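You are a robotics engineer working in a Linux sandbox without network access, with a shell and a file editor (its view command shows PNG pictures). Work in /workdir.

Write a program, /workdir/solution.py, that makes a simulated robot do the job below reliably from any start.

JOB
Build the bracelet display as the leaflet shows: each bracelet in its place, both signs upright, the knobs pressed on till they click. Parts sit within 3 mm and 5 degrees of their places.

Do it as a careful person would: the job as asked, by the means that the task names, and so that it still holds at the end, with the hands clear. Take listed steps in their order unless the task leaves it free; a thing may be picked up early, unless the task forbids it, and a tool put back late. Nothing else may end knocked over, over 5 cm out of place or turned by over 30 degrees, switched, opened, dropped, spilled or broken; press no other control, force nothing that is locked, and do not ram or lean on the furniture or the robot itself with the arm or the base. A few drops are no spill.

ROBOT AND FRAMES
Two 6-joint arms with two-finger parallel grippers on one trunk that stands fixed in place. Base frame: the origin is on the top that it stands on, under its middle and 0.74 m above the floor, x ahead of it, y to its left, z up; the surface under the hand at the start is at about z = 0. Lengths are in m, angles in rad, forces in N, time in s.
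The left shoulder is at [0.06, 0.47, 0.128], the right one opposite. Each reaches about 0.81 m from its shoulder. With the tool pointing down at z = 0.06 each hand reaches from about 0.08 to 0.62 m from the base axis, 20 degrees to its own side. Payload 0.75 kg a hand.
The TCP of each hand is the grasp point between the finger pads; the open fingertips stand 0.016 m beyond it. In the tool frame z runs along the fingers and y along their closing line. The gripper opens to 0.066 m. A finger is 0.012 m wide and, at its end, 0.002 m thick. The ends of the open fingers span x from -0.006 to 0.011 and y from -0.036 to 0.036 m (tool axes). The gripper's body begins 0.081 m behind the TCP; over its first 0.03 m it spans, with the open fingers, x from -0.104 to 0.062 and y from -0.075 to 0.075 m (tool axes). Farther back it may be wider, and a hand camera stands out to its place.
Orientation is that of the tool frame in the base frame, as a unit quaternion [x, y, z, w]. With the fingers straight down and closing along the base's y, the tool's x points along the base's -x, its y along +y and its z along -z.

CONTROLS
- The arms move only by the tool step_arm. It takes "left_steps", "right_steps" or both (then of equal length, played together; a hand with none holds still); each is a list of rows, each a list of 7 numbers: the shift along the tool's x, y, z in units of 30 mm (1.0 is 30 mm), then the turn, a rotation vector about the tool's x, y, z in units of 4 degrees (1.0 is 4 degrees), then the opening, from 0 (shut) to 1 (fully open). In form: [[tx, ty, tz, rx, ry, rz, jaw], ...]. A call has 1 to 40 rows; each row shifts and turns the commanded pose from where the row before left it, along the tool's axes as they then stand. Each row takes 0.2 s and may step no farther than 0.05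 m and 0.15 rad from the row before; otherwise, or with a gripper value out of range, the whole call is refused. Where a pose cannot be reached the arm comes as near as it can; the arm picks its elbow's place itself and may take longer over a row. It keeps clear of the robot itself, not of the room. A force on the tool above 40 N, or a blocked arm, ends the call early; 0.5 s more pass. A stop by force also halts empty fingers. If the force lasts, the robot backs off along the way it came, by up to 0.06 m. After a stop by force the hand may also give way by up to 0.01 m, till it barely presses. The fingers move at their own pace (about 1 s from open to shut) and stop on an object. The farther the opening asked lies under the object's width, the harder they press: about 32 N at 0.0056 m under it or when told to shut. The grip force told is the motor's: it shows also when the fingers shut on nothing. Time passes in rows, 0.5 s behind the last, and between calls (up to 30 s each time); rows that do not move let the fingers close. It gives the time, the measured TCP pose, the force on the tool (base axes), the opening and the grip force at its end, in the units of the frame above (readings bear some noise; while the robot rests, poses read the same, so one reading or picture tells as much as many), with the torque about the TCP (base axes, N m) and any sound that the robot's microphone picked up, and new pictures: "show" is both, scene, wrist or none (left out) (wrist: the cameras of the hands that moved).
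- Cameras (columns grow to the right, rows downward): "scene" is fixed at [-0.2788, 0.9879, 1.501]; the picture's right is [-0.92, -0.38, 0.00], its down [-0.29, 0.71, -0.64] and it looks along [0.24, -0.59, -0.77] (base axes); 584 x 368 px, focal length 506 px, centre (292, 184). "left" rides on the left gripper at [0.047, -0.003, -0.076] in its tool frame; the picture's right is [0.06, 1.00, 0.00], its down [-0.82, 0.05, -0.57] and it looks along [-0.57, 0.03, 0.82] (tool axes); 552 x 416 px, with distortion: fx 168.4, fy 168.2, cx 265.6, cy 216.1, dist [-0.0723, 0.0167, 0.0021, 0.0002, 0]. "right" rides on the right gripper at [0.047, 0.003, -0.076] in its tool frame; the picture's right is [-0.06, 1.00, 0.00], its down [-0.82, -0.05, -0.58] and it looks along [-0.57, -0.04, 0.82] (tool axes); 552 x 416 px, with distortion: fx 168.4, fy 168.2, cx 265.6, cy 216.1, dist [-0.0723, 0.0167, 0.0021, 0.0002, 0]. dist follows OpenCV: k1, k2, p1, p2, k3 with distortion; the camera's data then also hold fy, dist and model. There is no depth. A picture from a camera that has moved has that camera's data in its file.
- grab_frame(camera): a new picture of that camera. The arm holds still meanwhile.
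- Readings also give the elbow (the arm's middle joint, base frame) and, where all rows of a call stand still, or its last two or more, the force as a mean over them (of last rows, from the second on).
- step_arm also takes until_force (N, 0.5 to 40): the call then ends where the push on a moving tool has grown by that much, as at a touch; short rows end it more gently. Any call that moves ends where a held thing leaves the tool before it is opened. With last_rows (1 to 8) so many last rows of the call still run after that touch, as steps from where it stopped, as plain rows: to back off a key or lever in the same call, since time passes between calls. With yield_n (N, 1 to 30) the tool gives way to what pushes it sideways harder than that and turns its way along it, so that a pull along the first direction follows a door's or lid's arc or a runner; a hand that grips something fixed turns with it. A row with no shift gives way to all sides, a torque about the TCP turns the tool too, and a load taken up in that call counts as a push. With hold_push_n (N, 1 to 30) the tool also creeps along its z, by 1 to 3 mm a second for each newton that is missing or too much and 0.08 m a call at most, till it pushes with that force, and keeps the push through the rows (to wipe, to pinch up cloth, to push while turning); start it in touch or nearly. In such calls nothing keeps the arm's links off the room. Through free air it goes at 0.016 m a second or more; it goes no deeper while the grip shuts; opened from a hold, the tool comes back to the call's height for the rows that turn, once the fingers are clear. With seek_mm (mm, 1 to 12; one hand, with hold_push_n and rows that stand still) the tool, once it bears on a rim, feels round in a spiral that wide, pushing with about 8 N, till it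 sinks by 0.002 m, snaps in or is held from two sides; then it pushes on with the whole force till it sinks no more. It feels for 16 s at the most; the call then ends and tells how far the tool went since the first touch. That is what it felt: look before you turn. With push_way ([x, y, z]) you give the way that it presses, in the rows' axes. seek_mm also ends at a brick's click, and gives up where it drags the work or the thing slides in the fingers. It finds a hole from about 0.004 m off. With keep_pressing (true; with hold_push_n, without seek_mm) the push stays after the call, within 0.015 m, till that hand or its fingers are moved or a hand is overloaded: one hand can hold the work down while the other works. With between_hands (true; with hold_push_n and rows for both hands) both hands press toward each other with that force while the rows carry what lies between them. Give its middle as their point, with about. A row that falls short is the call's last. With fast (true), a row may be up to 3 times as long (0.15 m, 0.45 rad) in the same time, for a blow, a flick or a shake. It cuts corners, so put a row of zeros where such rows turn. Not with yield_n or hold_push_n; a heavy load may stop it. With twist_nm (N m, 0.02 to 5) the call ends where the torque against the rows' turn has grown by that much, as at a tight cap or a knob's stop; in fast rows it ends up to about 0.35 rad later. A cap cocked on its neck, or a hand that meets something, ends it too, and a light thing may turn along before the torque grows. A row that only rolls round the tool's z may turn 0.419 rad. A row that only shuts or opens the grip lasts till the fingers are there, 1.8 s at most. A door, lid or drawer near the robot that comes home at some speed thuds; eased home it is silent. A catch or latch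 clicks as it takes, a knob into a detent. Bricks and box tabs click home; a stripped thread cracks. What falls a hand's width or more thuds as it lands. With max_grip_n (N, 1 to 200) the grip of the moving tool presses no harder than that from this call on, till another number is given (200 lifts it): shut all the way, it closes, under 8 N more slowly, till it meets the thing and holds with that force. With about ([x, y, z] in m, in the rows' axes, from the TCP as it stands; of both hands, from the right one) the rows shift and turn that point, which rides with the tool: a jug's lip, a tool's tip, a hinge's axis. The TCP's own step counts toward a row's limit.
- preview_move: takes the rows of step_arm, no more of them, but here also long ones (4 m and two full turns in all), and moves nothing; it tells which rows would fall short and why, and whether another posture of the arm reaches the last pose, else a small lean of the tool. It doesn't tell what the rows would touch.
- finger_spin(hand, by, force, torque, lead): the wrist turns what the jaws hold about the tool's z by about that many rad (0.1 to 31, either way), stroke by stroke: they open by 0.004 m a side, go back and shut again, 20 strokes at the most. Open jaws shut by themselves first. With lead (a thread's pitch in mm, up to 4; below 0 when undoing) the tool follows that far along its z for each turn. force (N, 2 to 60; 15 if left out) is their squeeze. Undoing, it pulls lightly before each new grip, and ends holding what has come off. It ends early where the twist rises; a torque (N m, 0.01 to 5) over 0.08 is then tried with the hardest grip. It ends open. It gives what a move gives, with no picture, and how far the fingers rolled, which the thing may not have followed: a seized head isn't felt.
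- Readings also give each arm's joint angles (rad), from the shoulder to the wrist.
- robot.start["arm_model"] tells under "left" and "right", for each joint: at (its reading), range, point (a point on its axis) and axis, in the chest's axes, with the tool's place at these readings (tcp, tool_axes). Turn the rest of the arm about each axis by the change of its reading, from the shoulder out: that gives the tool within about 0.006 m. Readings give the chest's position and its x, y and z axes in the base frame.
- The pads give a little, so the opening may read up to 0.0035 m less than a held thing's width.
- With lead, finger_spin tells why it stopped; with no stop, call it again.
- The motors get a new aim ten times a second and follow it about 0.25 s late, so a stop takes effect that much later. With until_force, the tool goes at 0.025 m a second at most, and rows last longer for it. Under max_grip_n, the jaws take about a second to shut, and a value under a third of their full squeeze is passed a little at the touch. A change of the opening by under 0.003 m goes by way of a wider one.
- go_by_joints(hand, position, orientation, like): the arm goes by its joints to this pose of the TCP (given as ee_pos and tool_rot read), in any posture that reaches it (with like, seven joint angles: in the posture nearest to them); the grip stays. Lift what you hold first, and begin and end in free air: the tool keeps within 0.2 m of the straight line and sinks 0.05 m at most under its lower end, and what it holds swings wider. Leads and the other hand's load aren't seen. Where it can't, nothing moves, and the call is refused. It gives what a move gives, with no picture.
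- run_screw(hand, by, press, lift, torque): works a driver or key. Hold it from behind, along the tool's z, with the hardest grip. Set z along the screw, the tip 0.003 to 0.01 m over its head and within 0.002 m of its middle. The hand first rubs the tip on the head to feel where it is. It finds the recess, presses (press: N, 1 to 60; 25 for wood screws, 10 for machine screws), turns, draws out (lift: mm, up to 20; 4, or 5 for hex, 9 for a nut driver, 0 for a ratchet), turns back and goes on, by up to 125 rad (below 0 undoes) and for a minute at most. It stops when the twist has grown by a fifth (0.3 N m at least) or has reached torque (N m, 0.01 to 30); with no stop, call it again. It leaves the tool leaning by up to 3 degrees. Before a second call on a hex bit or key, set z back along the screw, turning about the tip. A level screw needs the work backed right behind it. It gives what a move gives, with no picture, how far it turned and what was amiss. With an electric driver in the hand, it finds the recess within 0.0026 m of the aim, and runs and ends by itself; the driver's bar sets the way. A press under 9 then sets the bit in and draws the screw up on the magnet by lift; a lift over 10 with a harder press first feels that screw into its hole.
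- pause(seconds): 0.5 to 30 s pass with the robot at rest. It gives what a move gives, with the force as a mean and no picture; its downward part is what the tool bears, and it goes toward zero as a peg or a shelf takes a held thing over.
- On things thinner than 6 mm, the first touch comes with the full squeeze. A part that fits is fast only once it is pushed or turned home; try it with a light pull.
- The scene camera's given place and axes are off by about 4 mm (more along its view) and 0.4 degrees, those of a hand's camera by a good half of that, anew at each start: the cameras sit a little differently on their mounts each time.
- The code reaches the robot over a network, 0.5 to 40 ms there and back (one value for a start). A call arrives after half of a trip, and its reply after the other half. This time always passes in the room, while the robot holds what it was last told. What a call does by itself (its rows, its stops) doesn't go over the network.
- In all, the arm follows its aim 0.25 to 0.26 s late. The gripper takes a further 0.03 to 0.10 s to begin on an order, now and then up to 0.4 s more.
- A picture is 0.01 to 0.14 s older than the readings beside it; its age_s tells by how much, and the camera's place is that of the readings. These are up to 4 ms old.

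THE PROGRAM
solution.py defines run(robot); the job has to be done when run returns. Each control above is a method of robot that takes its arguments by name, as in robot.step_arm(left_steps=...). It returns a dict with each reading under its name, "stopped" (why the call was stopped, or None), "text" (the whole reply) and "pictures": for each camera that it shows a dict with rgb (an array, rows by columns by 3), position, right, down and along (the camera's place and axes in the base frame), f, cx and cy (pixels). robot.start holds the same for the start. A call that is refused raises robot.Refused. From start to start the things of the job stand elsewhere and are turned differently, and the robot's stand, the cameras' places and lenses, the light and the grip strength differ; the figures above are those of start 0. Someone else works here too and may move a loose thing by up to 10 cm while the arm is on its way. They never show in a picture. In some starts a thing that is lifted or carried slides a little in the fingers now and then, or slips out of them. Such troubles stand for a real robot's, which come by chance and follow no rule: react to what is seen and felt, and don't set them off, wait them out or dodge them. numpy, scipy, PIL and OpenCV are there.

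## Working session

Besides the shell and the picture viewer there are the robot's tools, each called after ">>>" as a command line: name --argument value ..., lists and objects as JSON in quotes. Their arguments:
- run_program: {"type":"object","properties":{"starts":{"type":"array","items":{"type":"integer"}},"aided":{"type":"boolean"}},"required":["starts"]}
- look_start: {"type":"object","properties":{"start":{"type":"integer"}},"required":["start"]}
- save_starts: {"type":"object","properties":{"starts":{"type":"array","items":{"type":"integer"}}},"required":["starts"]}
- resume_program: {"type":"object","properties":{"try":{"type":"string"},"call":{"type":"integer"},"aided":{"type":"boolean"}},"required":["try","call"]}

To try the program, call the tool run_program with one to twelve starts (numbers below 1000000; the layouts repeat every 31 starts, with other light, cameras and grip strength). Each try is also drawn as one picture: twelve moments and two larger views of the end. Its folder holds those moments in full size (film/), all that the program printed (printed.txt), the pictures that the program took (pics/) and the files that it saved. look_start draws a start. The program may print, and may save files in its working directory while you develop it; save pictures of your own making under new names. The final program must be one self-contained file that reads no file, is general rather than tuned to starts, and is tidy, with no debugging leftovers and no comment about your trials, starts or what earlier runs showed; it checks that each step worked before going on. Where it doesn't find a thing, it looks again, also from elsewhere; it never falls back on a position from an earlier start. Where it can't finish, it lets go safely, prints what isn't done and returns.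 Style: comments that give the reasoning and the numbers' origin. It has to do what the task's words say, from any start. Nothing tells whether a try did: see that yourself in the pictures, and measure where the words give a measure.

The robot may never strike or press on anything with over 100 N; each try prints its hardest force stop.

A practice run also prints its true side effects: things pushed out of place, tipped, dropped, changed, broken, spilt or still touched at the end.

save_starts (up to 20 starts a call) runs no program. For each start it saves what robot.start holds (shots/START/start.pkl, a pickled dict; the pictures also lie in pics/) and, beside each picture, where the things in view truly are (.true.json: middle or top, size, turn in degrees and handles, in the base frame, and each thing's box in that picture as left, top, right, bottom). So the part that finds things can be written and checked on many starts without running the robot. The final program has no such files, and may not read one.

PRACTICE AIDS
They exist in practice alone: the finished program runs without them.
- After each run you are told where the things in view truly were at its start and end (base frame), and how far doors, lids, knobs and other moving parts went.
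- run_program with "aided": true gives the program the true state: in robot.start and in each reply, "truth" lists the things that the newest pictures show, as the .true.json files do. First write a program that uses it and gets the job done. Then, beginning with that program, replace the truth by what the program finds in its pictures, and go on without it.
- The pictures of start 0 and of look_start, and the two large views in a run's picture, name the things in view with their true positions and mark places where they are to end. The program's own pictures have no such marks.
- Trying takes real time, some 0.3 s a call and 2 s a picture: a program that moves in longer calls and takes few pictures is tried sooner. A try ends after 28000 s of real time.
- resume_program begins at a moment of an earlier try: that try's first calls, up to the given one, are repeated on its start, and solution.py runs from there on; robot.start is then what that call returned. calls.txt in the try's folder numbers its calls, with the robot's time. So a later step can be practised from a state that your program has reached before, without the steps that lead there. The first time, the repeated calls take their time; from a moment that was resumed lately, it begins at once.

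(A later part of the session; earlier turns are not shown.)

>>> run_program --starts '[151,12,28,7,27,10,146,2]' --aided true

```text
start 151: the program ran to its end; ended at 1060 s after 931 calls; force stops 0; side effects: ds rest was pushed out of place; picture: runs/040_start151/film.png
truly, at the start (base frame, m): display base middle [0.355, -0.027, 0.022], turned 85.0 degrees; display roll middle [0.265, 0.197, 0.049], turned -77.0 degrees; display roll middle [0.237, -0.188, 0.049], turned 147.0 degrees; purple bracelet middle [0.128, -0.215, 0.009], turned 21.0 degrees; teal bracelet middle [0.169, 0.138, 0.009], turned 115.0 degrees; pink bracelet middle [0.379, -0.334, 0.009], turned -8.0 degrees; yellow bracelet middle [0.571, 0.184, 0.009], turned 1.0 degrees; white bracelet middle [0.401, 0.206, 0.009], turned -178.0 degrees; grey bracelet middle [0.519, -0.345, 0.009], turned 5.0 degrees; top bar middle [0.129, -0.024, 0.01], turned -44.0 degrees; header sign middle [0.221, -0.366, 0.035], turned -72.0 degrees; price sign middle [0.164, -0.385, 0.03], turned -72.0 degrees; brass knob middle [0.494, -0.082, 0.011], turned -77.0 degrees; brass knob middle [0.474, 0.079, 0.011], turned 158.0 degrees; hand crank middle [0.404, 0.32, 0.031], turned -180.0 degrees; bar rest middle [0.224, -0.069, 0.006], turned -71.0 degrees
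truly, at the end (base frame, m): display base middle [0.354, -0.029, 0.022], turned 85.0 degrees; display roll middle [0.346, 0.035, 0.071], turned 142.0 degrees; display roll middle [0.335, -0.089, 0.071], turned -26.0 degrees; purple bracelet middle [0.338, -0.088, 0.031], turned 20.0 degrees; teal bracelet middle [0.348, 0.033, 0.031], turned -31.0 degrees; pink bracelet middle [0.339, -0.089, 0.049], turned -5.0 degrees; yellow bracelet middle [0.349, 0.034, 0.049], turned -5.0 degrees; white bracelet middle [0.338, -0.09, 0.067], turned -29.0 degrees; grey bracelet middle [0.349, 0.035, 0.067], turned 20.0 degrees; top bar middle [0.34, -0.028, 0.11], turned -95.0 degrees; header sign middle [0.34, -0.028, 0.135], turned -95.0 degrees; price sign middle [0.398, -0.032, 0.042], turned 85.0 degrees; brass knob middle [0.335, -0.089, 0.121], turned -58.0 degrees; brass knob middle [0.346, 0.035, 0.121], turned 154.0 degrees; cover plate middle [0.26, 0.397, 0.013], turned -90.0 degrees; sign holder middle [0.191, -0.375, 0.01], turned -72.0 degrees

start 12: the program ran to its end; ended at 1066 s after 949 calls; force stops 0; side effects: none; picture: runs/040_start12/film.png
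truly, at the start (base frame, m): display base middle [0.378, -0.14, 0.022], turned -175.0 degrees; display roll middle [0.073, -0.117, 0.049], turned -176.0 degrees; display roll middle [0.197, -0.459, 0.049], turned 99.0 degrees; purple bracelet middle [0.096, -0.336, 0.009], turned -167.0 degrees; teal bracelet middle [0.261, 0.015, 0.009], turned -107.0 degrees; pink bracelet middle [0.373, -0.289, 0.009], turned -48.0 degrees; yellow bracelet middle [0.448, 0.002, 0.009], turned 70.0 degrees; white bracelet middle [0.512, 0.114, 0.009], turned 97.0 degrees; grey bracelet middle [0.378, -0.48, 0.009], turned -19.0 degrees; top bar middle [0.12, 0.081, 0.01], turned -12.0 degrees; header sign middle [0.261, -0.359, 0.035], turned -96.0 degrees; price sign middle [0.201, -0.353, 0.03], turned -96.0 degrees; brass knob middle [0.336, 0.071, 0.011], turned 74.0 degrees; brass knob middle [0.334, 0.005, 0.011], turned -162.0 degrees; hand crank middle [0.404, 0.22, 0.031], turned -180.0 degrees; cord hook middle [0.39, 0.275, 0.029], turned -90.0 degrees
truly, at the end (base frame, m): display base middle [0.378, -0.14, 0.022], turned -175.0 degrees; display roll middle [0.441, -0.149, 0.071], turned 106.0 degrees; display roll middle [0.317, -0.159, 0.071], turned 7.0 degrees; purple bracelet middle [0.441, -0.147, 0.031], turned 119.0 degrees; teal bracelet middle [0.319, -0.156, 0.031], turned 70.0 degrees; pink bracelet middle [0.441, -0.146, 0.049], turned 96.0 degrees; yellow bracelet middle [0.317, -0.155, 0.049], turned 94.0 degrees; white bracelet middle [0.442, -0.146, 0.067], turned 70.0 degrees; grey bracelet middle [0.316, -0.157, 0.067], turned 120.0 degrees; top bar middle [0.378, -0.154, 0.11], turned -176.0 degrees; header sign middle [0.379, -0.154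, 0.135], turned 5.0 degrees; price sign middle [0.373, -0.097, 0.042], turned 5.0 degrees; brass knob middle [0.441, -0.149, 0.121], turned 54.0 degrees; brass knob middle [0.317, -0.159, 0.121], turned 140.0 degrees; sign holder middle [0.232, -0.356, 0.01], turned -97.0 degrees; twister base middle [0.315, 0.54, 0.029], turned -90.0 degrees

start 28: the program ran to its end; ended at 864 s after 738 calls; force stops 0; side effects: none; picture: runs/040_start28/film.png
truly, at the start (base frame, m): display base middle [0.334, -0.179, 0.022], turned -93.0 degrees; display roll middle [0.295, 0.154, 0.049], turned -35.0 degrees; display roll middle [0.277, -0.496, 0.049], turned -148.0 degrees; purple bracelet middle [0.53, -0.486, 0.009], turned 21.0 degrees; teal bracelet middle [0.189, 0.004, 0.009], turned 108.0 degrees; pink bracelet middle [0.473, -0.263, 0.009], turned -81.0 degrees; yellow bracelet middle [0.471, 0.04, 0.009], turned -159.0 degrees; white bracelet middle [0.333, 0.04, 0.009], turned 95.0 degrees; grey bracelet middle [0.387, -0.395, 0.009], turned 13.0 degrees; top bar middle [0.133, -0.198, 0.01], turned 101.0 degrees; header sign middle [0.177, -0.375, 0.035], turned -120.0 degrees; price sign middle [0.125, -0.345, 0.03], turned -120.0 degrees; brass knob middle [0.24, 0.099, 0.011], turned -110.0 degrees; brass knob middle [0.233, -0.067, 0.011], turned 1.0 degrees; hand crank middle [0.404, 0.22, 0.031], turned -180.0 degrees; bar rest middle [0.21, -0.18, 0.006], turned -90.0 degrees
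truly, at the end (base frame, m): display base middle [0.334, -0.179, 0.022], turned -93.0 degrees; display roll middle [0.352, -0.117, 0.071], turned 7.0 degrees; display roll middle [0.345, -0.241, 0.071], turned -150.0 degrees; purple bracelet middle [0.349, -0.119, 0.031], turned -159.0 degrees; teal bracelet middle [0.341, -0.239, 0.031], turned 151.0 degrees; pink bracelet middle [0.349, -0.117, 0.049], turned 177.0 degrees; yellow bracelet middle [0.341, -0.24, 0.049], turned 177.0 degrees; white bracelet middle [0.349, -0.115, 0.067], turned 149.0 degrees; grey bracelet middle [0.342, -0.243, 0.067], turned -159.0 degrees; top bar middle [0.349, -0.178, 0.11], turned 87.0 degrees; header sign middle [0.348, -0.179, 0.135], turned 87.0 degrees; price sign middle [0.291, -0.175, 0.042], turned 87.0 degrees; brass knob middle [0.352, -0.117, 0.121], turned -123.0 degrees; brass knob middle [0.345, -0.241, 0.121], turned 19.0 degrees; sign holder middle [0.151, -0.361, 0.01], turned -121.0 degrees; cover plate middle [0.26, 0.297, 0.013], turned -90.0 degrees

start 7: the program ran to its end; ended at 902 s after 777 calls; force stops 0; side effects: none; picture: runs/040_start7/film.png
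truly, at the start (base frame, m): display base middle [0.406, -0.085, 0.022], turned -107.0 degrees; display roll middle [0.496, 0.262, 0.049], turned -56.0 degrees; display roll middle [0.274, -0.476, 0.049], turned 51.0 degrees; purple bracelet middle [0.247, -0.192, 0.009], turned 24.0 degrees; teal bracelet middle [0.202, 0.159, 0.009], turned 90.0 degrees; pink bracelet middle [0.446, -0.402, 0.009], turned -76.0 degrees; yellow bracelet middle [0.435, 0.162, 0.009], turned -9.0 degrees; white bracelet middle [0.322, 0.149, 0.009], turned 44.0 degrees; grey bracelet middle [0.418, -0.302, 0.009], turned 162.0 degrees; top bar middle [0.187, -0.008, 0.016], turned -3.0 degrees; header sign middle [0.241, -0.363, 0.035], turned -95.0 degrees; price sign middle [0.181, -0.358, 0.03], turned -95.0 degrees; brass knob middle [0.483, 0.083, 0.011], turned 172.0 degrees; brass knob middle [0.126, 0.164, 0.011], turned 38.0 degrees; bar rest middle [0.199, -0.074, 0.006], turned -105.0 degrees; hand crank middle [0.404, 0.32, 0.031], turned -180.0 degrees
truly, at the end (base frame, m): display base middle [0.406, -0.085, 0.022], turned -107.0 degrees; display roll middle [0.438, -0.03, 0.071], turned -42.0 degrees; display roll middle [0.401, -0.148, 0.071], turned 38.0 degrees; purple bracelet middle [0.435, -0.031, 0.031], turned -172.0 degrees; teal bracelet middle [0.4, -0.146, 0.031], turned 138.0 degrees; pink bracelet middle [0.436, -0.029, 0.049], turned 163.0 degrees; yellow bracelet middle [0.399, -0.147, 0.049], turned 163.0 degrees; white bracelet middle [0.437, -0.029, 0.067], turned 137.0 degrees; grey bracelet middle [0.399, -0.148, 0.067], turned -172.0 degrees; top bar middle [0.419, -0.09, 0.11], turned 72.0 degrees; header sign middle [0.419, -0.091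, 0.135], turned 73.0 degrees; price sign middle [0.365, -0.072, 0.042], turned 73.0 degrees; brass knob middle [0.401, -0.148, 0.121], turned -18.0 degrees; brass knob middle [0.438, -0.03, 0.121], turned 18.0 degrees; cover plate middle [0.26, 0.397, 0.013], turned -90.0 degrees; sign holder middle [0.214, -0.359, 0.01], turned -95.0 degrees

start 27: the program ran to its end; ended at 906 s after 796 calls; force stops 0; side effects: none; picture: runs/040_start27/film.png
truly, at the start (base frame, m): display base middle [0.355, -0.027, 0.022], turned 85.0 degrees; display roll middle [0.265, 0.197, 0.049], turned -77.0 degrees; display roll middle [0.237, -0.188, 0.049], turned 147.0 degrees; purple bracelet middle [0.128, -0.215, 0.009], turned 21.0 degrees; teal bracelet middle [0.169, 0.138, 0.009], turned 115.0 degrees; pink bracelet middle [0.379, -0.334, 0.009], turned -8.0 degrees; yellow bracelet middle [0.571, 0.184, 0.009], turned 1.0 degrees; white bracelet middle [0.401, 0.206, 0.009], turned -178.0 degrees; grey bracelet middle [0.519, -0.345, 0.009], turned 5.0 degrees; top bar middle [0.129, -0.024, 0.01], turned -44.0 degrees; header sign middle [0.221, -0.366, 0.035], turned -72.0 degrees; price sign middle [0.164, -0.385, 0.03], turned -72.0 degrees; brass knob middle [0.494, -0.082, 0.011], turned -77.0 degrees; brass knob middle [0.474, 0.079, 0.011], turned 158.0 degrees; bar rest middle [0.224, -0.069, 0.006], turned -71.0 degrees; hand crank middle [0.404, 0.32, 0.031], turned -180.0 degrees
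truly, at the end (base frame, m): display base middle [0.355, -0.027, 0.022], turned 85.0 degrees; display roll middle [0.347, 0.035, 0.071], turned 143.0 degrees; display roll middle [0.336, -0.088, 0.071], turned -41.0 degrees; purple bracelet middle [0.339, -0.086, 0.031], turned 20.0 degrees; teal bracelet middle [0.35, 0.033, 0.031], turned -29.0 degrees; pink bracelet middle [0.339, -0.088, 0.049], turned -6.0 degrees; yellow bracelet middle [0.349, 0.034, 0.049], turned -5.0 degrees; white bracelet middle [0.339, -0.09, 0.067], turned -28.0 degrees; grey bracelet middle [0.351, 0.036, 0.067], turned 20.0 degrees; top bar middle [0.341, -0.027, 0.11], turned -95.0 degrees; header sign middle [0.34, -0.028, 0.135], turned -95.0 degrees; price sign middle [0.399, -0.031, 0.042], turned 85.0 degrees; brass knob middle [0.336, -0.088, 0.121], turned -56.0 degrees; brass knob middle [0.347, 0.035, 0.121], turned 155.0 degrees; cover plate middle [0.26, 0.397, 0.013], turned -90.0 degrees; sign holder middle [0.19, -0.375, 0.01], turned -72.0 degrees

start 10: the program ran to its end; ended at 878 s after 755 calls; force stops 0; side effects: none; picture: runs/040_start10/film.png
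truly, at the start (base frame, m): display base middle [0.393, -0.067, 0.022], turned 1.0 degrees; display roll middle [0.467, 0.248, 0.049], turned -164.0 degrees; display roll middle [0.446, -0.357, 0.049], turned -96.0 degrees; purple bracelet middle [0.088, -0.33, 0.009], turned 113.0 degrees; teal bracelet middle [0.203, 0.084, 0.009], turned -43.0 degrees; pink bracelet middle [0.376, -0.207, 0.009], turned -46.0 degrees; yellow bracelet middle [0.467, 0.096, 0.009], turned -96.0 degrees; white bracelet middle [0.357, 0.101, 0.009], turned -128.0 degrees; grey bracelet middle [0.364, -0.341, 0.009], turned -66.0 degrees; top bar middle [0.161, -0.102, 0.01], turned -91.0 degrees; header sign middle [0.268, -0.303, 0.035], turned -93.0 degrees; price sign middle [0.208, -0.3, 0.03], turned -93.0 degrees; brass knob middle [0.137, 0.257, 0.011], turned -119.0 degrees; brass knob middle [0.256, 0.179, 0.011], turned 55.0 degrees; sign holder middle [0.238, -0.301, 0.01], turned -93.0 degrees; hand crank middle [0.404, 0.32, 0.031], turned -180.0 degrees
truly, at the end (base frame, m): display base middle [0.393, -0.066, 0.022], turned 1.0 degrees; display roll middle [0.454, -0.051, 0.071], turned 88.0 degrees; display roll middle [0.33, -0.054, 0.071], turned -4.0 degrees; purple bracelet middle [0.332, -0.056, 0.031], turned -63.0 degrees; teal bracelet middle [0.453, -0.053, 0.031], turned -112.0 degrees; pink bracelet middle [0.331, -0.056, 0.049], turned -89.0 degrees; yellow bracelet middle [0.454, -0.053, 0.049], turned -89.0 degrees; white bracelet middle [0.329, -0.058, 0.067], turned -113.0 degrees; grey bracelet middle [0.455, -0.054, 0.067], turned -63.0 degrees; top bar middle [0.392, -0.052, 0.11], turned 1.0 degrees; header sign middle [0.393, -0.052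, 0.135], turned -179.0 degrees; price sign middle [0.393, -0.111, 0.042], turned -178.0 degrees; brass knob middle [0.454, -0.051, 0.121], turned 64.0 degrees; brass knob middle [0.33, -0.054, 0.121], turned 171.0 degrees; cover plate middle [0.26, 0.397, 0.013], turned -90.0 degrees; cord hook middle [0.39, 0.425, 0.029], turned -90.0 degrees

start 146: the program ran to its end; ended at 707 s after 586 calls; force stops 0; side effects: none; picture: runs/040_start146/film.png
truly, at the start (base frame, m): display base middle [0.372, -0.08, 0.022], turned -89.0 degrees; display roll middle [0.333, 0.212, 0.049], turned -69.0 degrees; display roll middle [0.239, -0.403, 0.049], turned -21.0 degrees; purple bracelet middle [0.398, -0.439, 0.009], turned 147.0 degrees; teal bracelet middle [0.087, -0.092, 0.009], turned -173.0 degrees; pink bracelet middle [0.446, -0.325, 0.009], turned 156.0 degrees; yellow bracelet middle [0.519, 0.179, 0.009], turned 63.0 degrees; white bracelet middle [0.224, 0.116, 0.009], turned -39.0 degrees; grey bracelet middle [0.336, -0.274, 0.009], turned 8.0 degrees; top bar middle [0.257, -0.047, 0.015], turned -75.0 degrees; header sign middle [0.203, -0.266, 0.035], turned -99.0 degrees; price sign middle [0.144, -0.257, 0.03], turned -99.0 degrees; brass knob middle [0.484, -0.014, 0.011], turned -40.0 degrees; brass knob middle [0.231, 0.24, 0.011], turned -109.0 degrees; bar rest middle [0.23, -0.092, 0.006], turned -76.0 degrees; sign holder middle [0.174, -0.262, 0.01], turned -99.0 degrees
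truly, at the end (base frame, m): display base middle [0.372, -0.08, 0.022], turned -89.0 degrees; display roll middle [0.384, -0.017, 0.071], turned -53.0 degrees; display roll middle [0.387, -0.142, 0.071], turned 41.0 degrees; purple bracelet middle [0.382, -0.019, 0.031], turned -154.0 degrees; teal bracelet middle [0.385, -0.141, 0.031], turned 156.0 degrees; pink bracelet middle [0.382, -0.018, 0.049], turned -178.0 degrees; yellow bracelet middle [0.384, -0.141, 0.049], turned -179.0 degrees; white bracelet middle [0.383, -0.017, 0.067], turned 156.0 degrees; grey bracelet middle [0.385, -0.143, 0.067], turned -154.0 degrees; top bar middle [0.385, -0.079, 0.11], turned -89.0 degrees; header sign middle [0.385, -0.079, 0.135], turned 91.0 degrees; price sign middle [0.328, -0.08, 0.042], turned 91.0 degrees; brass knob middle [0.387, -0.142, 0.121], turned -56.0 degrees; brass knob middle [0.384, -0.017, 0.121], turned 0.0 degrees; cover plate middle [0.26, 0.397, 0.013], turned -90.0 degrees; peg board middle [0.4, 0.4, 0.013], turned -90.0 degrees

start 2: the program ran to its end; ended at 876 s after 765 calls; force stops 0; side effects: none; picture: runs/040_start2/film.png
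truly, at the start (base frame, m): display base middle [0.36, -0.08, 0.022], turned -90.0 degrees; display roll middle [0.366, 0.209, 0.049], turned 172.0 degrees; display roll middle [0.475, -0.104, 0.049], turned 64.0 degrees; purple bracelet middle [0.074, -0.25, 0.009], turned 64.0 degrees; teal bracelet middle [0.17, 0.088, 0.009], turned 51.0 degrees; pink bracelet middle [0.187, -0.211, 0.009], turned -85.0 degrees; yellow bracelet middle [0.499, 0.212, 0.009], turned -175.0 degrees; white bracelet middle [0.422, 0.104, 0.009], turned -105.0 degrees; grey bracelet middle [0.34, -0.269, 0.009], turned 3.0 degrees; top bar middle [0.151, -0.102, 0.019], turned -17.0 degrees; header sign middle [0.27, -0.388, 0.035], turned -102.0 degrees; price sign middle [0.212, -0.376, 0.03], turned -102.0 degrees; brass knob middle [0.305, 0.245, 0.011], turned -178.0 degrees; brass knob middle [0.191, 0.194, 0.011], turned 84.0 degrees; hand crank middle [0.404, 0.32, 0.031], turned -180.0 degrees; bar rest middle [0.184, -0.059, 0.006], turned -69.0 degrees
truly, at the end (base frame, m): display base middle [0.36, -0.08, 0.022], turned -90.0 degrees; display roll middle [0.373, -0.017, 0.071], turned 173.0 degrees; display roll middle [0.374, -0.141, 0.071], turned 60.0 degrees; purple bracelet middle [0.371, -0.019, 0.031], turned -154.0 degrees; teal bracelet middle [0.372, -0.14, 0.031], turned 155.0 degrees; pink bracelet middle [0.37, -0.017, 0.049], turned -179.0 degrees; yellow bracelet middle [0.371, -0.141, 0.049], turned -180.0 degrees; white bracelet middle [0.37, -0.017, 0.067], turned 154.0 degrees; grey bracelet middle [0.37, -0.143, 0.067], turned -154.0 degrees; top bar middle [0.374, -0.079, 0.11], turned -89.0 degrees; header sign middle [0.373, -0.078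, 0.135], turned 91.0 degrees; price sign middle [0.316, -0.08, 0.042], turned 90.0 degrees; brass knob middle [0.373, -0.017, 0.121], turned -85.0 degrees; brass knob middle [0.374, -0.141, 0.121], turned 84.0 degrees; sign holder middle [0.241, -0.382, 0.01], turned -102.0 degrees; cover plate middle [0.26, 0.397, 0.013], turned -90.0 degrees
```

```bash
cd /workdir; for r in runs/040_*; do echo "== $r"; grep '^!!' $r/out.txt | cut -c1-200; grep VERDICT $r/out.txt; grep '^END' $r/out.txt; done
```

```text
== runs/040_start10
!! brass knob: it doesn't go into its place
!! RESULT  0.9/0/1/0 head 280.3/-100/86/0
!! RESULT  0.9/0/1/0 head 0.2/0/0/0
!! The display is built.
VERDICT disp 1.2/0/-0/0 disp 0.8/0/-0/0 purp 0.3/0/1/0 teal 0.9/0/2/0 pink 0.2/0/0/0 yell 1.2/0/0/0 whit 2.2/0/1/0 grey 1.2/0/1/0 top  0.8/0/0/0 bras 1.2/0/0/0 bras 0.8/0/0/0 pric 0.9/0/1/0 head 0.2/0/0/0
END t 878.0 cpu 33
== runs/040_start12
!! grey bracelet: it isn't where it was
!! find grey bracelet [406.3 -539.1 0.0] T[-1.0 1.0 -0.2]y-1
!! RESULT  1.7/0/0/0 head 237.2/-100/79/0
!! RESULT  1.7/0/0/0 head 0.2/0/0/0
!! The display is built.
VERDICT disp 0.5/0/-0/0 disp 0.6/0/0/0 purp 1.8/0/-1/0 teal 0.7/0/0/0 pink 0.5/0/1/0 yell 1.4/0/-1/0 whit 0.3/0/0/0 grey 0.3/0/0/0 top  1.2/0/-1/0 bras 0.5/0/0/0 bras 0.6/0/-0/0 pric 1.7/0/0/0 head 0.2/0/0/0
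END t 1065.7 cpu 42
== runs/040_start146
!! RESULT  0.9/0/0/0 head 261.1/-100/-10/0
!! RESULT  0.9/0/0/0 head 1.3/0/0/0
!! The display is built.
VERDICT disp 1.2/0/0/0 disp 0.3/0/-0/0 purp 0.2/0/0/0 teal 0.8/0/0/0 pink 0.2/0/1/0 yell 0.8/0/0/0 whit 0.9/0/0/0 grey 0.6/0/0/0 top  1.3/0/0/0 bras 1.2/0/-0/0 bras 0.3/0/0/0 pric 0.9/0/0/0 head 1.3/0/0/0
END t 706.5 cpu 28
== runs/040_start151
!! display roll: it isn't in the fingers
!! find display roll [251.9 -146.4 16.7] T[0.2 -1.4 1.3]t90
!! display roll: no grasp is in reach and clear
!! find display roll [252.2 -146.3 17.1] T[-0.1 -1.5 0.9]t90
!! display roll: no grasp is in reach and clear
!! find display roll [252.1 -146.4 17.5] T[-0.1 -1.3 0.4]t90
!! display roll: no grasp is in reach and clear
!! find display roll [252.0 -146.5 17.3] T[-0.0 -1.2 0.6]t90
!! display roll: no grasp is in reach and clear
!! find display roll [252.2 -146.7 18.0] T[-0.1 -1.1 -0.1]t90
!! display roll: it isn't in the fingers
!! find display roll [231.4 16.0 18.7] T[-0.1 -0.6 2.1]t85
!! yellow bracelet: a pose is out of reach
!! RESULT  0.9/0/0/0 head 358.9/-100/23/0
!! RESULT  0.9/0/0/0 head 0.2/0/0/0
!! The display is built.
VERDICT disp 0.6/0/-0/0 disp 1.2/0/-0/0 purp 0.7/0/0/0 teal 0.6/0/-1/0 pink 1.6/0/0/0 yell 0.6/0/0/0 whit 1.2/0/1/0 grey 0.7/0/0/0 top  0.2/0/0/0 bras 0.6/0/0/0 bras 1.2/0/-0/0 pric 0.9/0/0/0 head 0.2/0/0/0
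END t 1059.6 cpu 37
== runs/040_start2
!! RESULT  0.5/0/0/0 head 325.7/-100/-12/0
!! RESULT  0.5/0/0/0 head 2.2/0/1/0
!! The display is built.
VERDICT disp 1.4/0/-0/0 disp 1.0/0/0/0 purp 0.4/0/1/0 teal 1.0/0/0/0 pink 1.5/0/1/0 yell 1.0/0/0/0 whit 1.3/0/-1/0 grey 1.3/0/1/0 top  1.0/0/1/0 bras 1.4/0/0/0 bras 1.0/0/-0/0 pric 0.5/0/0/0 head 2.2/0/1/0
END t 875.8 cpu 28
== runs/040_start27
!! white bracelet: it isn't where it was
!! find white bracelet [449.2 119.4 0.0] T[-1.3 -0.4 0.0]y0
!! RESULT  0.4/0/0/0 head 361.1/-100/23/0
!! RESULT  0.4/0/0/0 head 2.5/0/0/0
!! The display is built.
VERDICT disp 0.6/0/-0/0 disp 1.1/0/-0/0 purp 0.7/0/0/0 teal 1.8/0/1/0 pink 0.4/0/-1/0 yell 1.8/0/0/0 whit 1.3/0/2/0 grey 2.0/0/0/0 top  1.2/0/0/0 bras 0.6/0/-0/0 bras 1.1/0/-0/0 pric 0.4/0/0/0 head 2.5/0/0/0
END t 906.4 cpu 32
== runs/040_start28
!! RESULT  1.7/0/0/0 head 259.5/-100/-27/0
!! RESULT  2.2/0/0/0 head 0.7/0/0/0
!! The display is built.
VERDICT disp 1.1/0/-0/0 disp 0.7/0/0/0 purp 0.6/0/-1/0 teal 1.6/0/-1/0 pink 1.0/0/0/0 yell 1.7/0/0/0 whit 1.3/0/-3/0 grey 0.3/0/-1/0 top  2.0/0/0/0 bras 1.1/0/-0/0 bras 0.7/0/0/0 pric 2.2/0/0/0 head 0.7/0/0/0
END t 863.6 cpu 30
== runs/040_start7
!! RESULT  1.6/0/0/0 head 325.5/-100/12/0
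!! RESULT  1.6/0/0/0 head 1.9/0/0/0
!! The display is built.
VERDICT disp 0.5/0/0/0 disp 0.5/0/-0/0 purp 0.9/0/0/0 teal 1.0/0/0/0 pink 1.4/0/0/0 yell 0.8/0/0/0 whit 2.1/0/-1/0 grey 1.1/0/0/0 top  1.0/0/-1/0 bras 0.5/0/0/0 bras 0.5/0/-0/0 pric 1.6/0/0/0 head 1.9/0/0/0
END t 902.3 cpu 37
```

```bash
cd /workdir; head -90 runs/040_start151/out.txt | cut -c1-170; cat runs/040_start151/printed.txt | tail -5
```

```text
begin [8, 8] 1
CHECKPOINT 0 call 44 t 82.0 cpu 8
display c44 r g0 y180 l24 $0.0 
 look#1 1.00 [-0.4 1.1 -0.4][0.1 -0.2 -4.9] T[1.1 -1.9 1.6]
 last#2 1.00 [0.7 -0.3 -0.1][0.0 -0.0 -0.1]
 held#3 0.89 w35.0 [0.2 -0.1 -1.2][-0.1 1.4 -0.1]
!! display roll: it isn't in the fingers
!! find display roll [251.9 -146.4 16.7] T[0.2 -1.4 1.3]t90
display c68 r g1 y0 l-39 $inf relay[220.0 40.0] t0
!! display roll: no grasp is in reach and clear
!! find display roll [252.2 -146.3 17.1] T[-0.1 -1.5 0.9]t90
display c72 r g1 y0 l-39 $inf relay[220.0 40.0] t0
!! display roll: no grasp is in reach and clear
!! find display roll [252.1 -146.4 17.5] T[-0.1 -1.3 0.4]t90
display c76 r g1 y0 l-39 $inf relay[220.0 40.0] t0
!! display roll: no grasp is in reach and clear
!! find display roll [252.0 -146.5 17.3] T[-0.0 -1.2 0.6]t90
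display c80 r g1 y0 l-39 $inf relay[220.0 40.0] t0
!! display roll: no grasp is in reach and clear
!! find display roll [252.2 -146.7 18.0] T[-0.1 -1.1 -0.1]t90
display c84 r g1 y345 l90 $17.3 relay[242.0 -240.0] t90
 look#4 0.87 [-0.5 0.5 -1.5][0.0 -0.0 -0.0] T[0.3 -1.5 1.4]t90
 last#5 0.83 [-0.2 -0.2 0.6][0.1 -0.0 -0.1]
 held#6 0.20 w37.3 [0.0 0.0 0.0][0.0 0.0 0.0]
 held#7 0.71  [-1.5 -2.1 -3.0][0.1 1.9 -4.1]
 held#8 0.94  [-0.1 -1.9 7.0][0.1 -6.8 -1.9]
 release [0.9 0.6 -0.7]
display c114 r g1 y0 l51 $0.0 relay[220.0 40.0] t0
 look#9 0.90 [1.0 5.7 -1.3][-0.0 0.0 -2.8] T[1.3 -0.2 1.3]t90
 last#10 0.88 [0.1 -0.0 0.5][0.0 -0.0 0.1]
 held#11 0.79 w34.8 [0.0 0.1 0.5][-0.2 -1.0 0.1]
 held#12 0.78  [0.0 0.0 -0.7][-0.1 -0.1 -0.1]
 held#13 0.81  [-1.7 -0.0 1.5][-0.1 -2.3 -0.1]
 release [2.2 1.2 2.1]
display c140 r g0 y45 l24 $0.0 
 look#14 1.00 [4.5 1.6 0.9][0.0 0.2 -2.5] T[-0.2 -2.8 -0.4]
 last#15 0.99 [-0.2 -0.2 0.1][-0.1 -0.0 -0.1]
 held#16 0.77 w34.3 [1.7 0.0 -0.8][-0.2 1.1 -0.2]
!! display roll: it isn't in the fingers
!! find display roll [231.4 16.0 18.7] T[-0.1 -0.6 2.1]t85
display c170 r g1 y15 l65 $0.1 relay[280.0 -240.0] t0
 look#17 0.73 [-0.7 0.8 0.8][-0.3 -0.2 0.7] T[0.2 -1.8 0.9]t85
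 last#18 0.78 [0.5 -1.5 1.0][-0.1 -0.1 -0.1]
 held#19 0.86 w34.7 [-1.8 0.4 2.1][-0.1 -4.9 0.6]
 held#20 0.79  [-0.5 -0.1 1.5][0.2 -2.7 0.1]
 held#21 0.89  [0.3 -0.0 -0.6][0.3 1.0 0.1]
 release [-0.2 0.6 0.3]
display c200 r g0 y195 l24 $0.0 
 look#22 0.98 [1.4 -1.2 0.1][-0.0 -0.1 -0.4] T[0.4 -0.6 0.4]
 last#23 0.94 [-0.5 0.8 0.1][-0.1 -0.0 0.0]
 held#24 0.73 w34.6 [-0.6 -0.2 0.2][0.1 0.7 -0.0]
 held#25 0.88  [0.8 0.1 -0.4][-0.1 1.1 0.1]
 held#26 0.89  [0.3 0.0 0.4][0.0 -0.1 -0.0] T[-0.2 -1.2 0.0]t2
 base#27 0.96 [-0.0 0.6 -0.1]
 feel 22 19 o19 16 13 11 o10 8 o7 4
 release [0.2 -1.1 1.4]
 base#28 0.94/0.98 [-0.2 -1.2 -0.1]
 look#29 0.94 [1.2 -0.4 -0.7][0.0 0.2 0.0] T[-1.0 -0.0 1.2]
CHECKPOINT 1 call 248 t 317.8 cpu 17
display c248 l g0 y75 l24 $0.0 
 look#30 0.98 [0.5 -0.3 0.9][-0.2 -0.0 2.0] T[-0.1 0.7 0.3]
 last#31 1.00 [-0.1 0.0 0.0][-0.1 -0.1 -0.3]
 held#32 0.86 w34.5 [0.4 -0.1 -0.1][0.1 0.9 -0.2]
 held#33 0.86  [0.5 -0.0 -0.3][0.0 0.7 0.0]
 held#34 0.87  [0.1 0.0 0.3][-0.0 -0.2 0.0] T[0.3 0.7 0.2]t1
 base#35 0.94 [-0.1 -1.9 -1.6]
 settle [0.6 -0.4 0.5]
 feel 24 24 o20 16 13 9 3
 release [0.1 0.1 1.7]
 base#36 0.96/0.99 [-0.2 1.0 -0.7]
 look#37 0.97 [-0.2 -0.2 0.2][0.0 0.0 0.2] T[-0.3 0.3 0.3]
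CHECKPOINT 2 call 305 t 372.4 cpu 17
purple c305 r g0 y345 l24 $2.2 
 look#38 1.00 [-0.2 1.0 0.0][0.0 0.0 -0.0] T[0.2 -0.9 -0.8]y0
 last#39 1.00 [-0.3 0.9 0.0][0.0 0.0 0.0]
 held#40  w60.6 [0.0 0.0 0.0][0.0 0.0 0.0]
 held#41 0.90  [0.0 0.0 0.0][0.0 0.0 0.0]
 held#42 0.87  [2.2 0.0 4.9][-0.0 1.5 0.0] T[-1.6 -0.6 -0.6]y-1t3
 base#43 0.96 [-0.3 0.5 0.2]
 held#44 0.80  [-0.7 0.0 -0.4][0.0 -1.5 0.0] T[-1.7 -0.1 0.4]y-0t1
 release [0.2 -0.1 6.6]
 base#45 0.93/0.92 [0.2 0.0 0.4]
 look#46 1.00 [-1.9 -1.1 -0.0][0.0 0.0 0.0] T[0.5 0.6 0.0]y0
purple c341 r g0 y345 l36 $3.5 
 base#47 0.93/0.90 [0.4 -0.2 0.7]
 look#48 1.00 [0.1 -0.2 -0.0][0.0 0.0 0.0] T[0.4 0.8 0.0]y0
 base#49 0.89 [-0.8 0.7 1.0]
 held#50  w61.0 [0.0 0.0 0.0][0.0 0.0 0.0] T[0.4 -0.0 -0.1]y-0
 held#51 0.96  [0.0 0.0 0.0][0.0 0.0 0.0] T[1.1 0.3 -0.4]y-0
 release [0.3 0.0 5.7]
```

View /workdir/runs/040_start151/film.png

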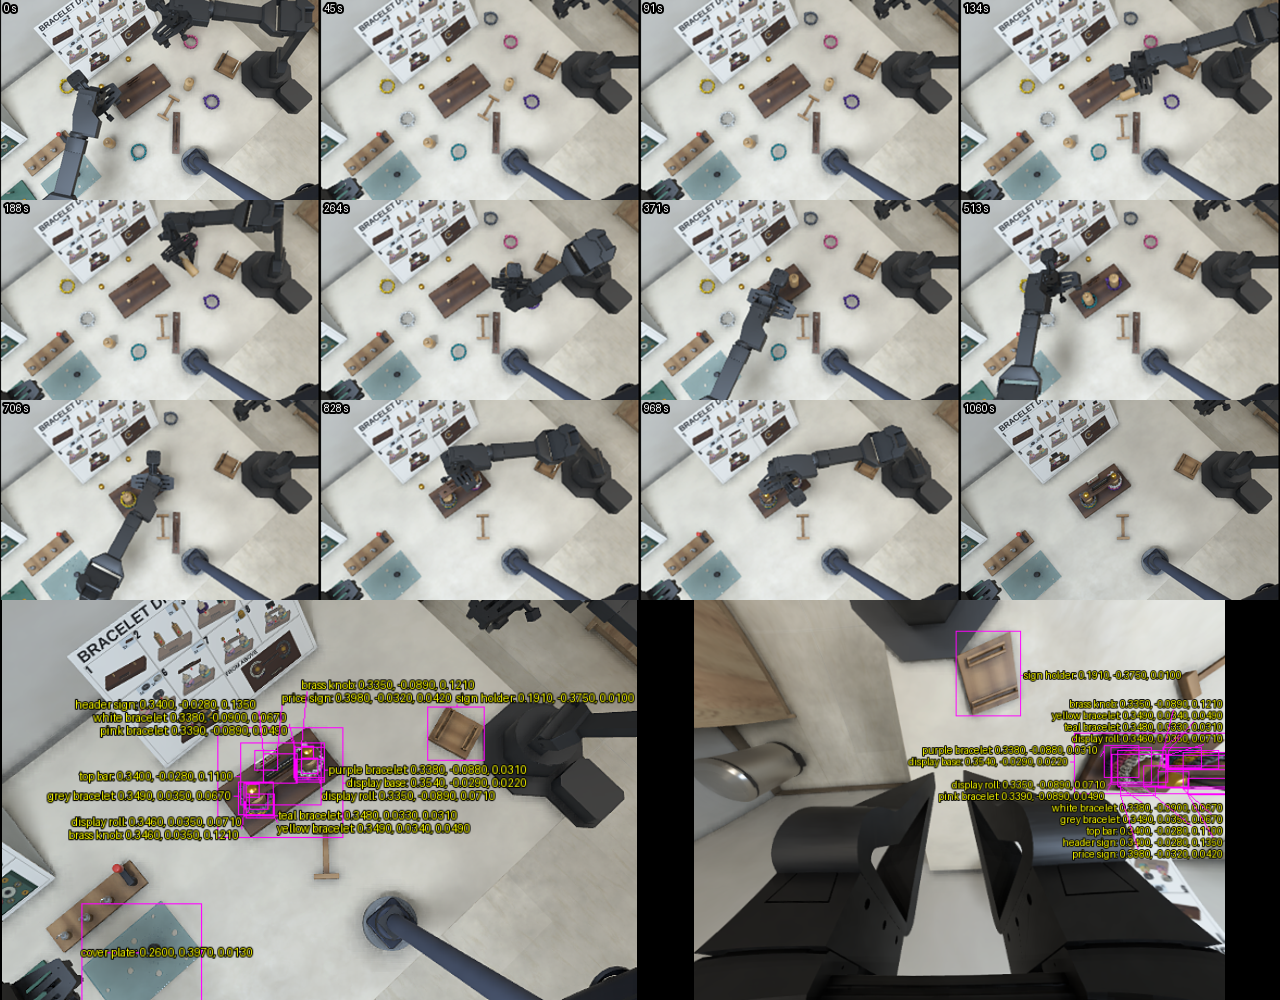

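```bash
cd /workdir; cat src/50_world.py
```

```text
# ------------------------------------------------------------------ keeping clear

class World:
    """The things that have been found, the clutter that is left over, and ways for the arms between them."""

    MARGIN = 25 * MM      # a hand under way strays from its path by up to half of this
    TRUNK = [Solid(0, 50, radius=55), Solid(0, 100, radius=35), Solid(0, 900, radius=25, x=-5)]
    FOOT = [Solid(0, 30, radius=105), Solid(0, 160, radius=50)]      # of an arm

    def __init__(self, arms):
        self.arms, self.things, self.clutter = arms, [], None

    def known(self, *but):
        return [thing for thing in self.things if thing.pose is not None and thing not in but]

    def carve(self, views):
        """Clutter is the space up to 6 cm high which no picture shows to be bare table or a known thing."""
        table = grid(*WORK_AREA, 0.01).reshape(-1, 3)
        points = np.vstack([table + z * UP for z in np.arange(0.005, 0.06, 0.01)])
        free, seen = np.zeros((2, len(points)), bool)
        for view in views:
            pixels = view.project(points)
            shown = view.shows(pixels)
            strange = cv2.erode(np.uint8(TABLE.map(view) < 0.3) & (view.covered(self.known()) == 0), np.ones((3, 3), np.uint8))
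            free |= shown & (view.read(strange, pixels) == 0)
            seen |= shown
        standing = np.logical_and.accumulate((seen & ~free).reshape(-1, len(table))).ravel()
        self.clutter = cKDTree(np.vstack([points[standing], [0, 0, -1]]))

    def gaps(self, arm, joints, opening, load=None, but=(), at_work=False):
        """For each posture, the distance that the arm keeps from each obstacle; the last is the table.

        At work the fingers move slowly and are meant to come close, so their distances count up to fourfold.
        """
        hand, forearm, upper = arm.balls(joints, opening, load)
        both = np.concatenate([hand, forearm], -2)
        low, high = both[..., :2].reshape(-1, 2).min(0), both[..., :2].reshape(-1, 2).max(0)

        weights = np.ones(both.shape[-2])
        if at_work:
            weights[:2 * len(FINGER_BALLS)] = np.tile(np.interp(FINGER_BALLS[:, 2] / MM, [-60, -20, 12], [1.5, 2, 4]), 2)

        def to_solids(solids, pose, balls=both):
            distances = np.min([solid.distance(pose, balls[..., :3]) for solid in solids], 0) - balls[..., 3]
            return (distances * weights[:balls.shape[-2]]).min(-1)

        def to_balls(others, balls):
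            a, b = balls[..., None, :], others[..., None, :, :]
            return (np.linalg.norm(a[..., :3] - b[..., :3], axis=-1) - a[..., 3] - b[..., 3]).min((-1, -2))

        def doubtful(gap):
            """What is only surmised is avoided, but bars the way only from 4 cm deep on."""
            return 5 * MM + np.where(gap > 0, gap, gap / 8)

        # The robot keeps these balls off a point of the arm's foot: there preview_move begins to refuse.
        guard = np.array([(0, side * (opening / MM / 2 + 4), -38, 151) for side in (-1, 1)] + [(-11, 0, -108, 182)]) * MM
        gaps = [to_balls(np.array([[*arm.shoulder[:2], 35 * MM, 0]]), moved(arm.tool(joints), guard)),
                to_balls(upper[..., 1:, :], hand), to_solids(self.TRUNK, np.eye(4)),
                to_solids(self.FOOT, shift(*arm.shoulder[:2]), hand)]
        if not at_work:      # before an arm sets to work, the other one makes way
            other, = (a for a in self.arms if a is not arm)
            gaps.append(to_balls(np.vstack(other.balls(other.joints, other.opening))[::3], both[..., ::2, :]) - 0.04)
        for thing in self.known(*but):
            if isinstance(thing, Leaflet):      # other cards may stand in a row with it
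                wall = -apply(inverse(thing.pose @ turn(1, Leaflet.LEAN)), both[..., :3])[..., 0] - both[..., 3]
                wall = np.maximum(wall.clip(-0.01 if at_work else 3 * MM), both[..., 2] - 0.3)      # it never bars the way
                gaps += [to_solids(thing.solids, thing.pose), doubtful(wall.min(-1))]
            elif np.linalg.norm(thing.pose[:2, 3] - thing.pose[:2, 3].clip(low, high)) < 0.2:
                gaps.append(to_solids(thing.solids, thing.pose))
        if self.clutter is not None:
            distances = self.clutter.query(hand[..., :3], distance_upper_bound=0.08)[0].clip(0, 1) - hand[..., 3] - 5 * MM
            gaps.append(doubtful(np.maximum(distances, distances * weights[:hand.shape[-2]]).min(-1)))
        return np.stack(gaps + [(hand[..., 2] - hand[..., 3]).min(-1)], -1)

    def cost(self, arm, poses, opening, but=()):
        """How ill each tool pose suits the arm: 0 with room all round, infinite out of reach or in a collision."""
        joints, room = arm.solve(poses)
        room, cost = np.where(poses[..., 2, 2] < 0, room, -1), np.full(room.shape, np.inf)      # the fingers never point up
        if (room > 0).any():
            gaps = self.gaps(arm, joints[room > 0], opening, None, but, True)
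            crowding = sum(weight * (np.maximum(1 - gaps[:, :-1] / near, 0) ** 2).sum(-1)
                           for weight, near in ((4, self.MARGIN), (10, 8 * MM)))
            cost[room > 0] = np.where(gaps.min(-1) > 0, crowding + np.maximum(1 - room[room > 0] / 0.3, 0) ** 2, np.inf)
        return cost

    def hides(self, points, eyes):
        """For each eye, whether a thing stands between it and one of the points."""
        rays = np.linspace(points[:, None], eyes, 40)[4:]      # their first 2 cm or so lie in the thing that is looked at
        return np.any([solid.distance(thing.pose, rays) < 2 * MM for thing in self.known() for solid in thing.solids], (0, 1, 2))

    def route(self, arm, goal):
        """Joint angles to pass through: straight if that is clear, else with both ends raised, and drawn in if need be."""
        load = None if arm.part is None else moved(arm.held, np.vstack([solid.balls() for solid in arm.part.solids]))
        best, best_lack = None, np.inf
        ways = [(0, 0)] + [(height, inwards) for inwards in (0, 0.06, 0.12) for height in (0.04, 0.08, 0.13, 0.19)]
        for height, inwards in ways:
            corners = [arm.joints] + [arm.raised(end, height, inwards) for end in (arm.joints, goal) if height] + [goal]
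            path = np.vstack([np.linspace(a, b, int(np.abs(b - a) @ [25, 25, 20, 10, 10, 6]) + 2)      # a posture every 2 cm or so
                              for a, b in zip(corners, corners[1:])])
            gaps = self.gaps(arm, path, arm.opening, load, [arm.part])
            # Near its ends the way may be as narrow as they are.
            tips = arm.tool(path)[:, :3, 3]
            wanted = np.minimum(*(gaps[end] + 0.3 * np.linalg.norm(tips - tips[end], axis=1)[:, None] for end in (0, -1)))
            lacks = (np.minimum(wanted, self.MARGIN) - gaps).max(0).clip(0)
            lack = np.linalg.norm(lacks)
            if lack < best_lack - 1 * MM and lacks.max() < 18 * MM:
                best, best_lack = corners[1:], lack
            if lack < 3 * MM:
                break
        if best is None:
            raise Interrupted("no clear way")
        return best

    def free_spots(self, thing, pose=np.eye(4), count=10):
        """Places on the table with room for the thing in this pose, above all those between the arms."""
        spots = grid((0.1, -0.36), (0.5, 0.22), 0.02).reshape(-1, 3) + 8 * MM * UP
        fixed = [(solid, shift(*arm.shoulder[:2])) for arm in self.arms for solid in self.FOOT] + [(self.TRUNK[0], np.eye(4))]
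        solids = fixed + [(solid, other.pose) for other in self.known(thing) for solid in other.solids]
        room = np.min([solid.distance(pose, spots) for solid, pose in solids] + [self.clutter.query(spots)[0]], 0)
        room -= np.linalg.norm(apply(pose, np.vstack(thing.hull()))[:, :2], axis=1).max()
        merit = np.where(room > 10 * MM, np.minimum(room, 0.05) - 0.15 * np.abs(spots[:, 1]), -np.inf)
        for _ in range(count):
            if merit.max() > -np.inf:
                spot = spots[merit.argmax()]
                merit[np.linalg.norm(spots - spot, axis=1) < 0.07] = -np.inf
                yield spot[:2]


# ------------------------------------------------------------------ choosing arm and grasp

class Move:
    """One carry: the arm takes the part with this grip, at this yaw and lean, to the goal. That is a pose on the table or,
    if the part is to be fitted into something, one in the base's axes."""

    def __init__(self, cost, hand, index, goal, fitted, final):
        self.cost, (self.arm, self.grip), self.index, self.goal, self.fitted, self.final = cost, hand, index, goal, fitted, final
        self.grasp, self.approach = self.grip.grasps[index], self.grip.approaches[index]


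def plan(world, part, base):
    """The next move towards the part's place. Its first grip is the best; the others are for awkward cases."""
    if part.fallen():
        return tipping_move(world, part)
    move = cheapest_move(world, part, base, part.grips[:1])
    if move.cost > 6 and len(part.grips) > 1:
        move = cheapest_move(world, part, base, part.grips)
    return move


def grasp_costs(world, part, hand, pose, rise=None, among=...):
    """For each of the grip's grasps, or those among them, how ill it suits the arm with the part at this pose, and above that."""
    (arm, grip), up = hand, rise or part.rise(hand[1])
    stops = [(1, 0, grip.grasps), (0.3, up / 2, grip.approaches), (0.15, up, grip.approaches), (0.15, up, grip.grasps)]
    return sum(weight * world.cost(arm, shift(z=z) @ pose @ poses[among], grip.opening, [part]) for weight, z, poses in stops)


def taking_costs(world, part, hand):
    costs = grasp_costs(world, part, hand, part.pose)
    for tried, index in part.failed:
        costs[index] += 1.5 * (tried == hand)
    return costs


def tipping_move(world, part):
    """A part that has fallen over is stood up on the table, a quarter turn at a time. If no hand can come at it low enough
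    for that, it is first carried to where one can."""
    hands = [(arm, part.tipping) for arm in world.arms]
    spots = list(world.free_spots(part, part.falls[0], 6)) or [part.pose[:2, 3]]
    standing = np.array([flat(*spot, yaw) for spot in spots for yaw in YAWS[::2]])[:, None]
    goals, rest, moves = np.vstack([standing] + [standing @ fall for fall in part.falls]), [np.zeros(len(standing))], []
    for k, fall in enumerate(part.falls):      # what the next quarter turn would cost from there, and 6 for each one to come
        among = [12, 0], [2 * k, 2 * k + 1]
        rest.append(np.min([grasp_costs(world, part, hand, standing @ fall, among=among).min(1) for hand in hands], 0) + 6 * (k + 1))
    for hand in hands:
        takes = taking_costs(world, part, hand)
        among = takes.argmin(0), np.arange(len(TIPPING))      # the best yaw for each lean
        total = takes[among] + grasp_costs(world, part, hand, goals, among=among) + np.concatenate(rest)[:, None]
        goal, lean = np.unravel_index(total.argmin(), total.shape)
        moves.append(Move(total.min(), hand, (among[0][lean], lean), goals[goal, 0], False, False))
    return min(moves, key=lambda move: move.cost)


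def cheapest_move(world, part, base, grips):
    """If no arm can well take the part to its place in one carry, it is first set down where the rest is easy."""
    hands = list(itertools.product(world.arms, grips))

    def costs(pose, rise=None):
        return {hand: grasp_costs(world, part, hand, pose, rise) for hand in hands}

    def carry(hand, take, put, turn_steps):
        """The cheapest grasp where the part is turned by so many steps of YAWS: its cost and its index."""
        total = take + np.roll(put, -turn_steps, 0) + hand[1].dislike
        return total.min(), np.unravel_index(total.argmin(), total.shape)

    takes, puts = {hand: taking_costs(world, part, hand) for hand in hands}, costs(base @ part.place, part.depth + 20 * MM)
    moves = [Move(cost, hand, index, part.place @ turn(2, YAWS[k]), True, True)
             for hand in hands for k in part.turns for cost, index in [carry(hand, takes[hand], puts[hand], k)]]
    if min(move.cost for move in moves) > min(map(np.min, takes.values())) + min(map(np.min, puts.values())) + 3:
        fitted = part.slots is not None
        for stop in part.slots if fitted else [flat(*spot) for spot in world.free_spots(part)]:
            there = costs(base @ stop if fitted else stop)
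            for k in part.turns if fitted else range(len(YAWS)):
                rest = min(carry(hand, np.roll(there[hand], -k, 0), puts[hand], j)[0] for hand in hands for j in part.turns)
                moves += [Move(cost + rest + 2.5, hand, index, stop @ turn(2, YAWS[k]), fitted, False)
                          for hand in hands for cost, index in [carry(hand, takes[hand], there[hand], k)]]
    return min(moves, key=lambda move: move.cost)
```

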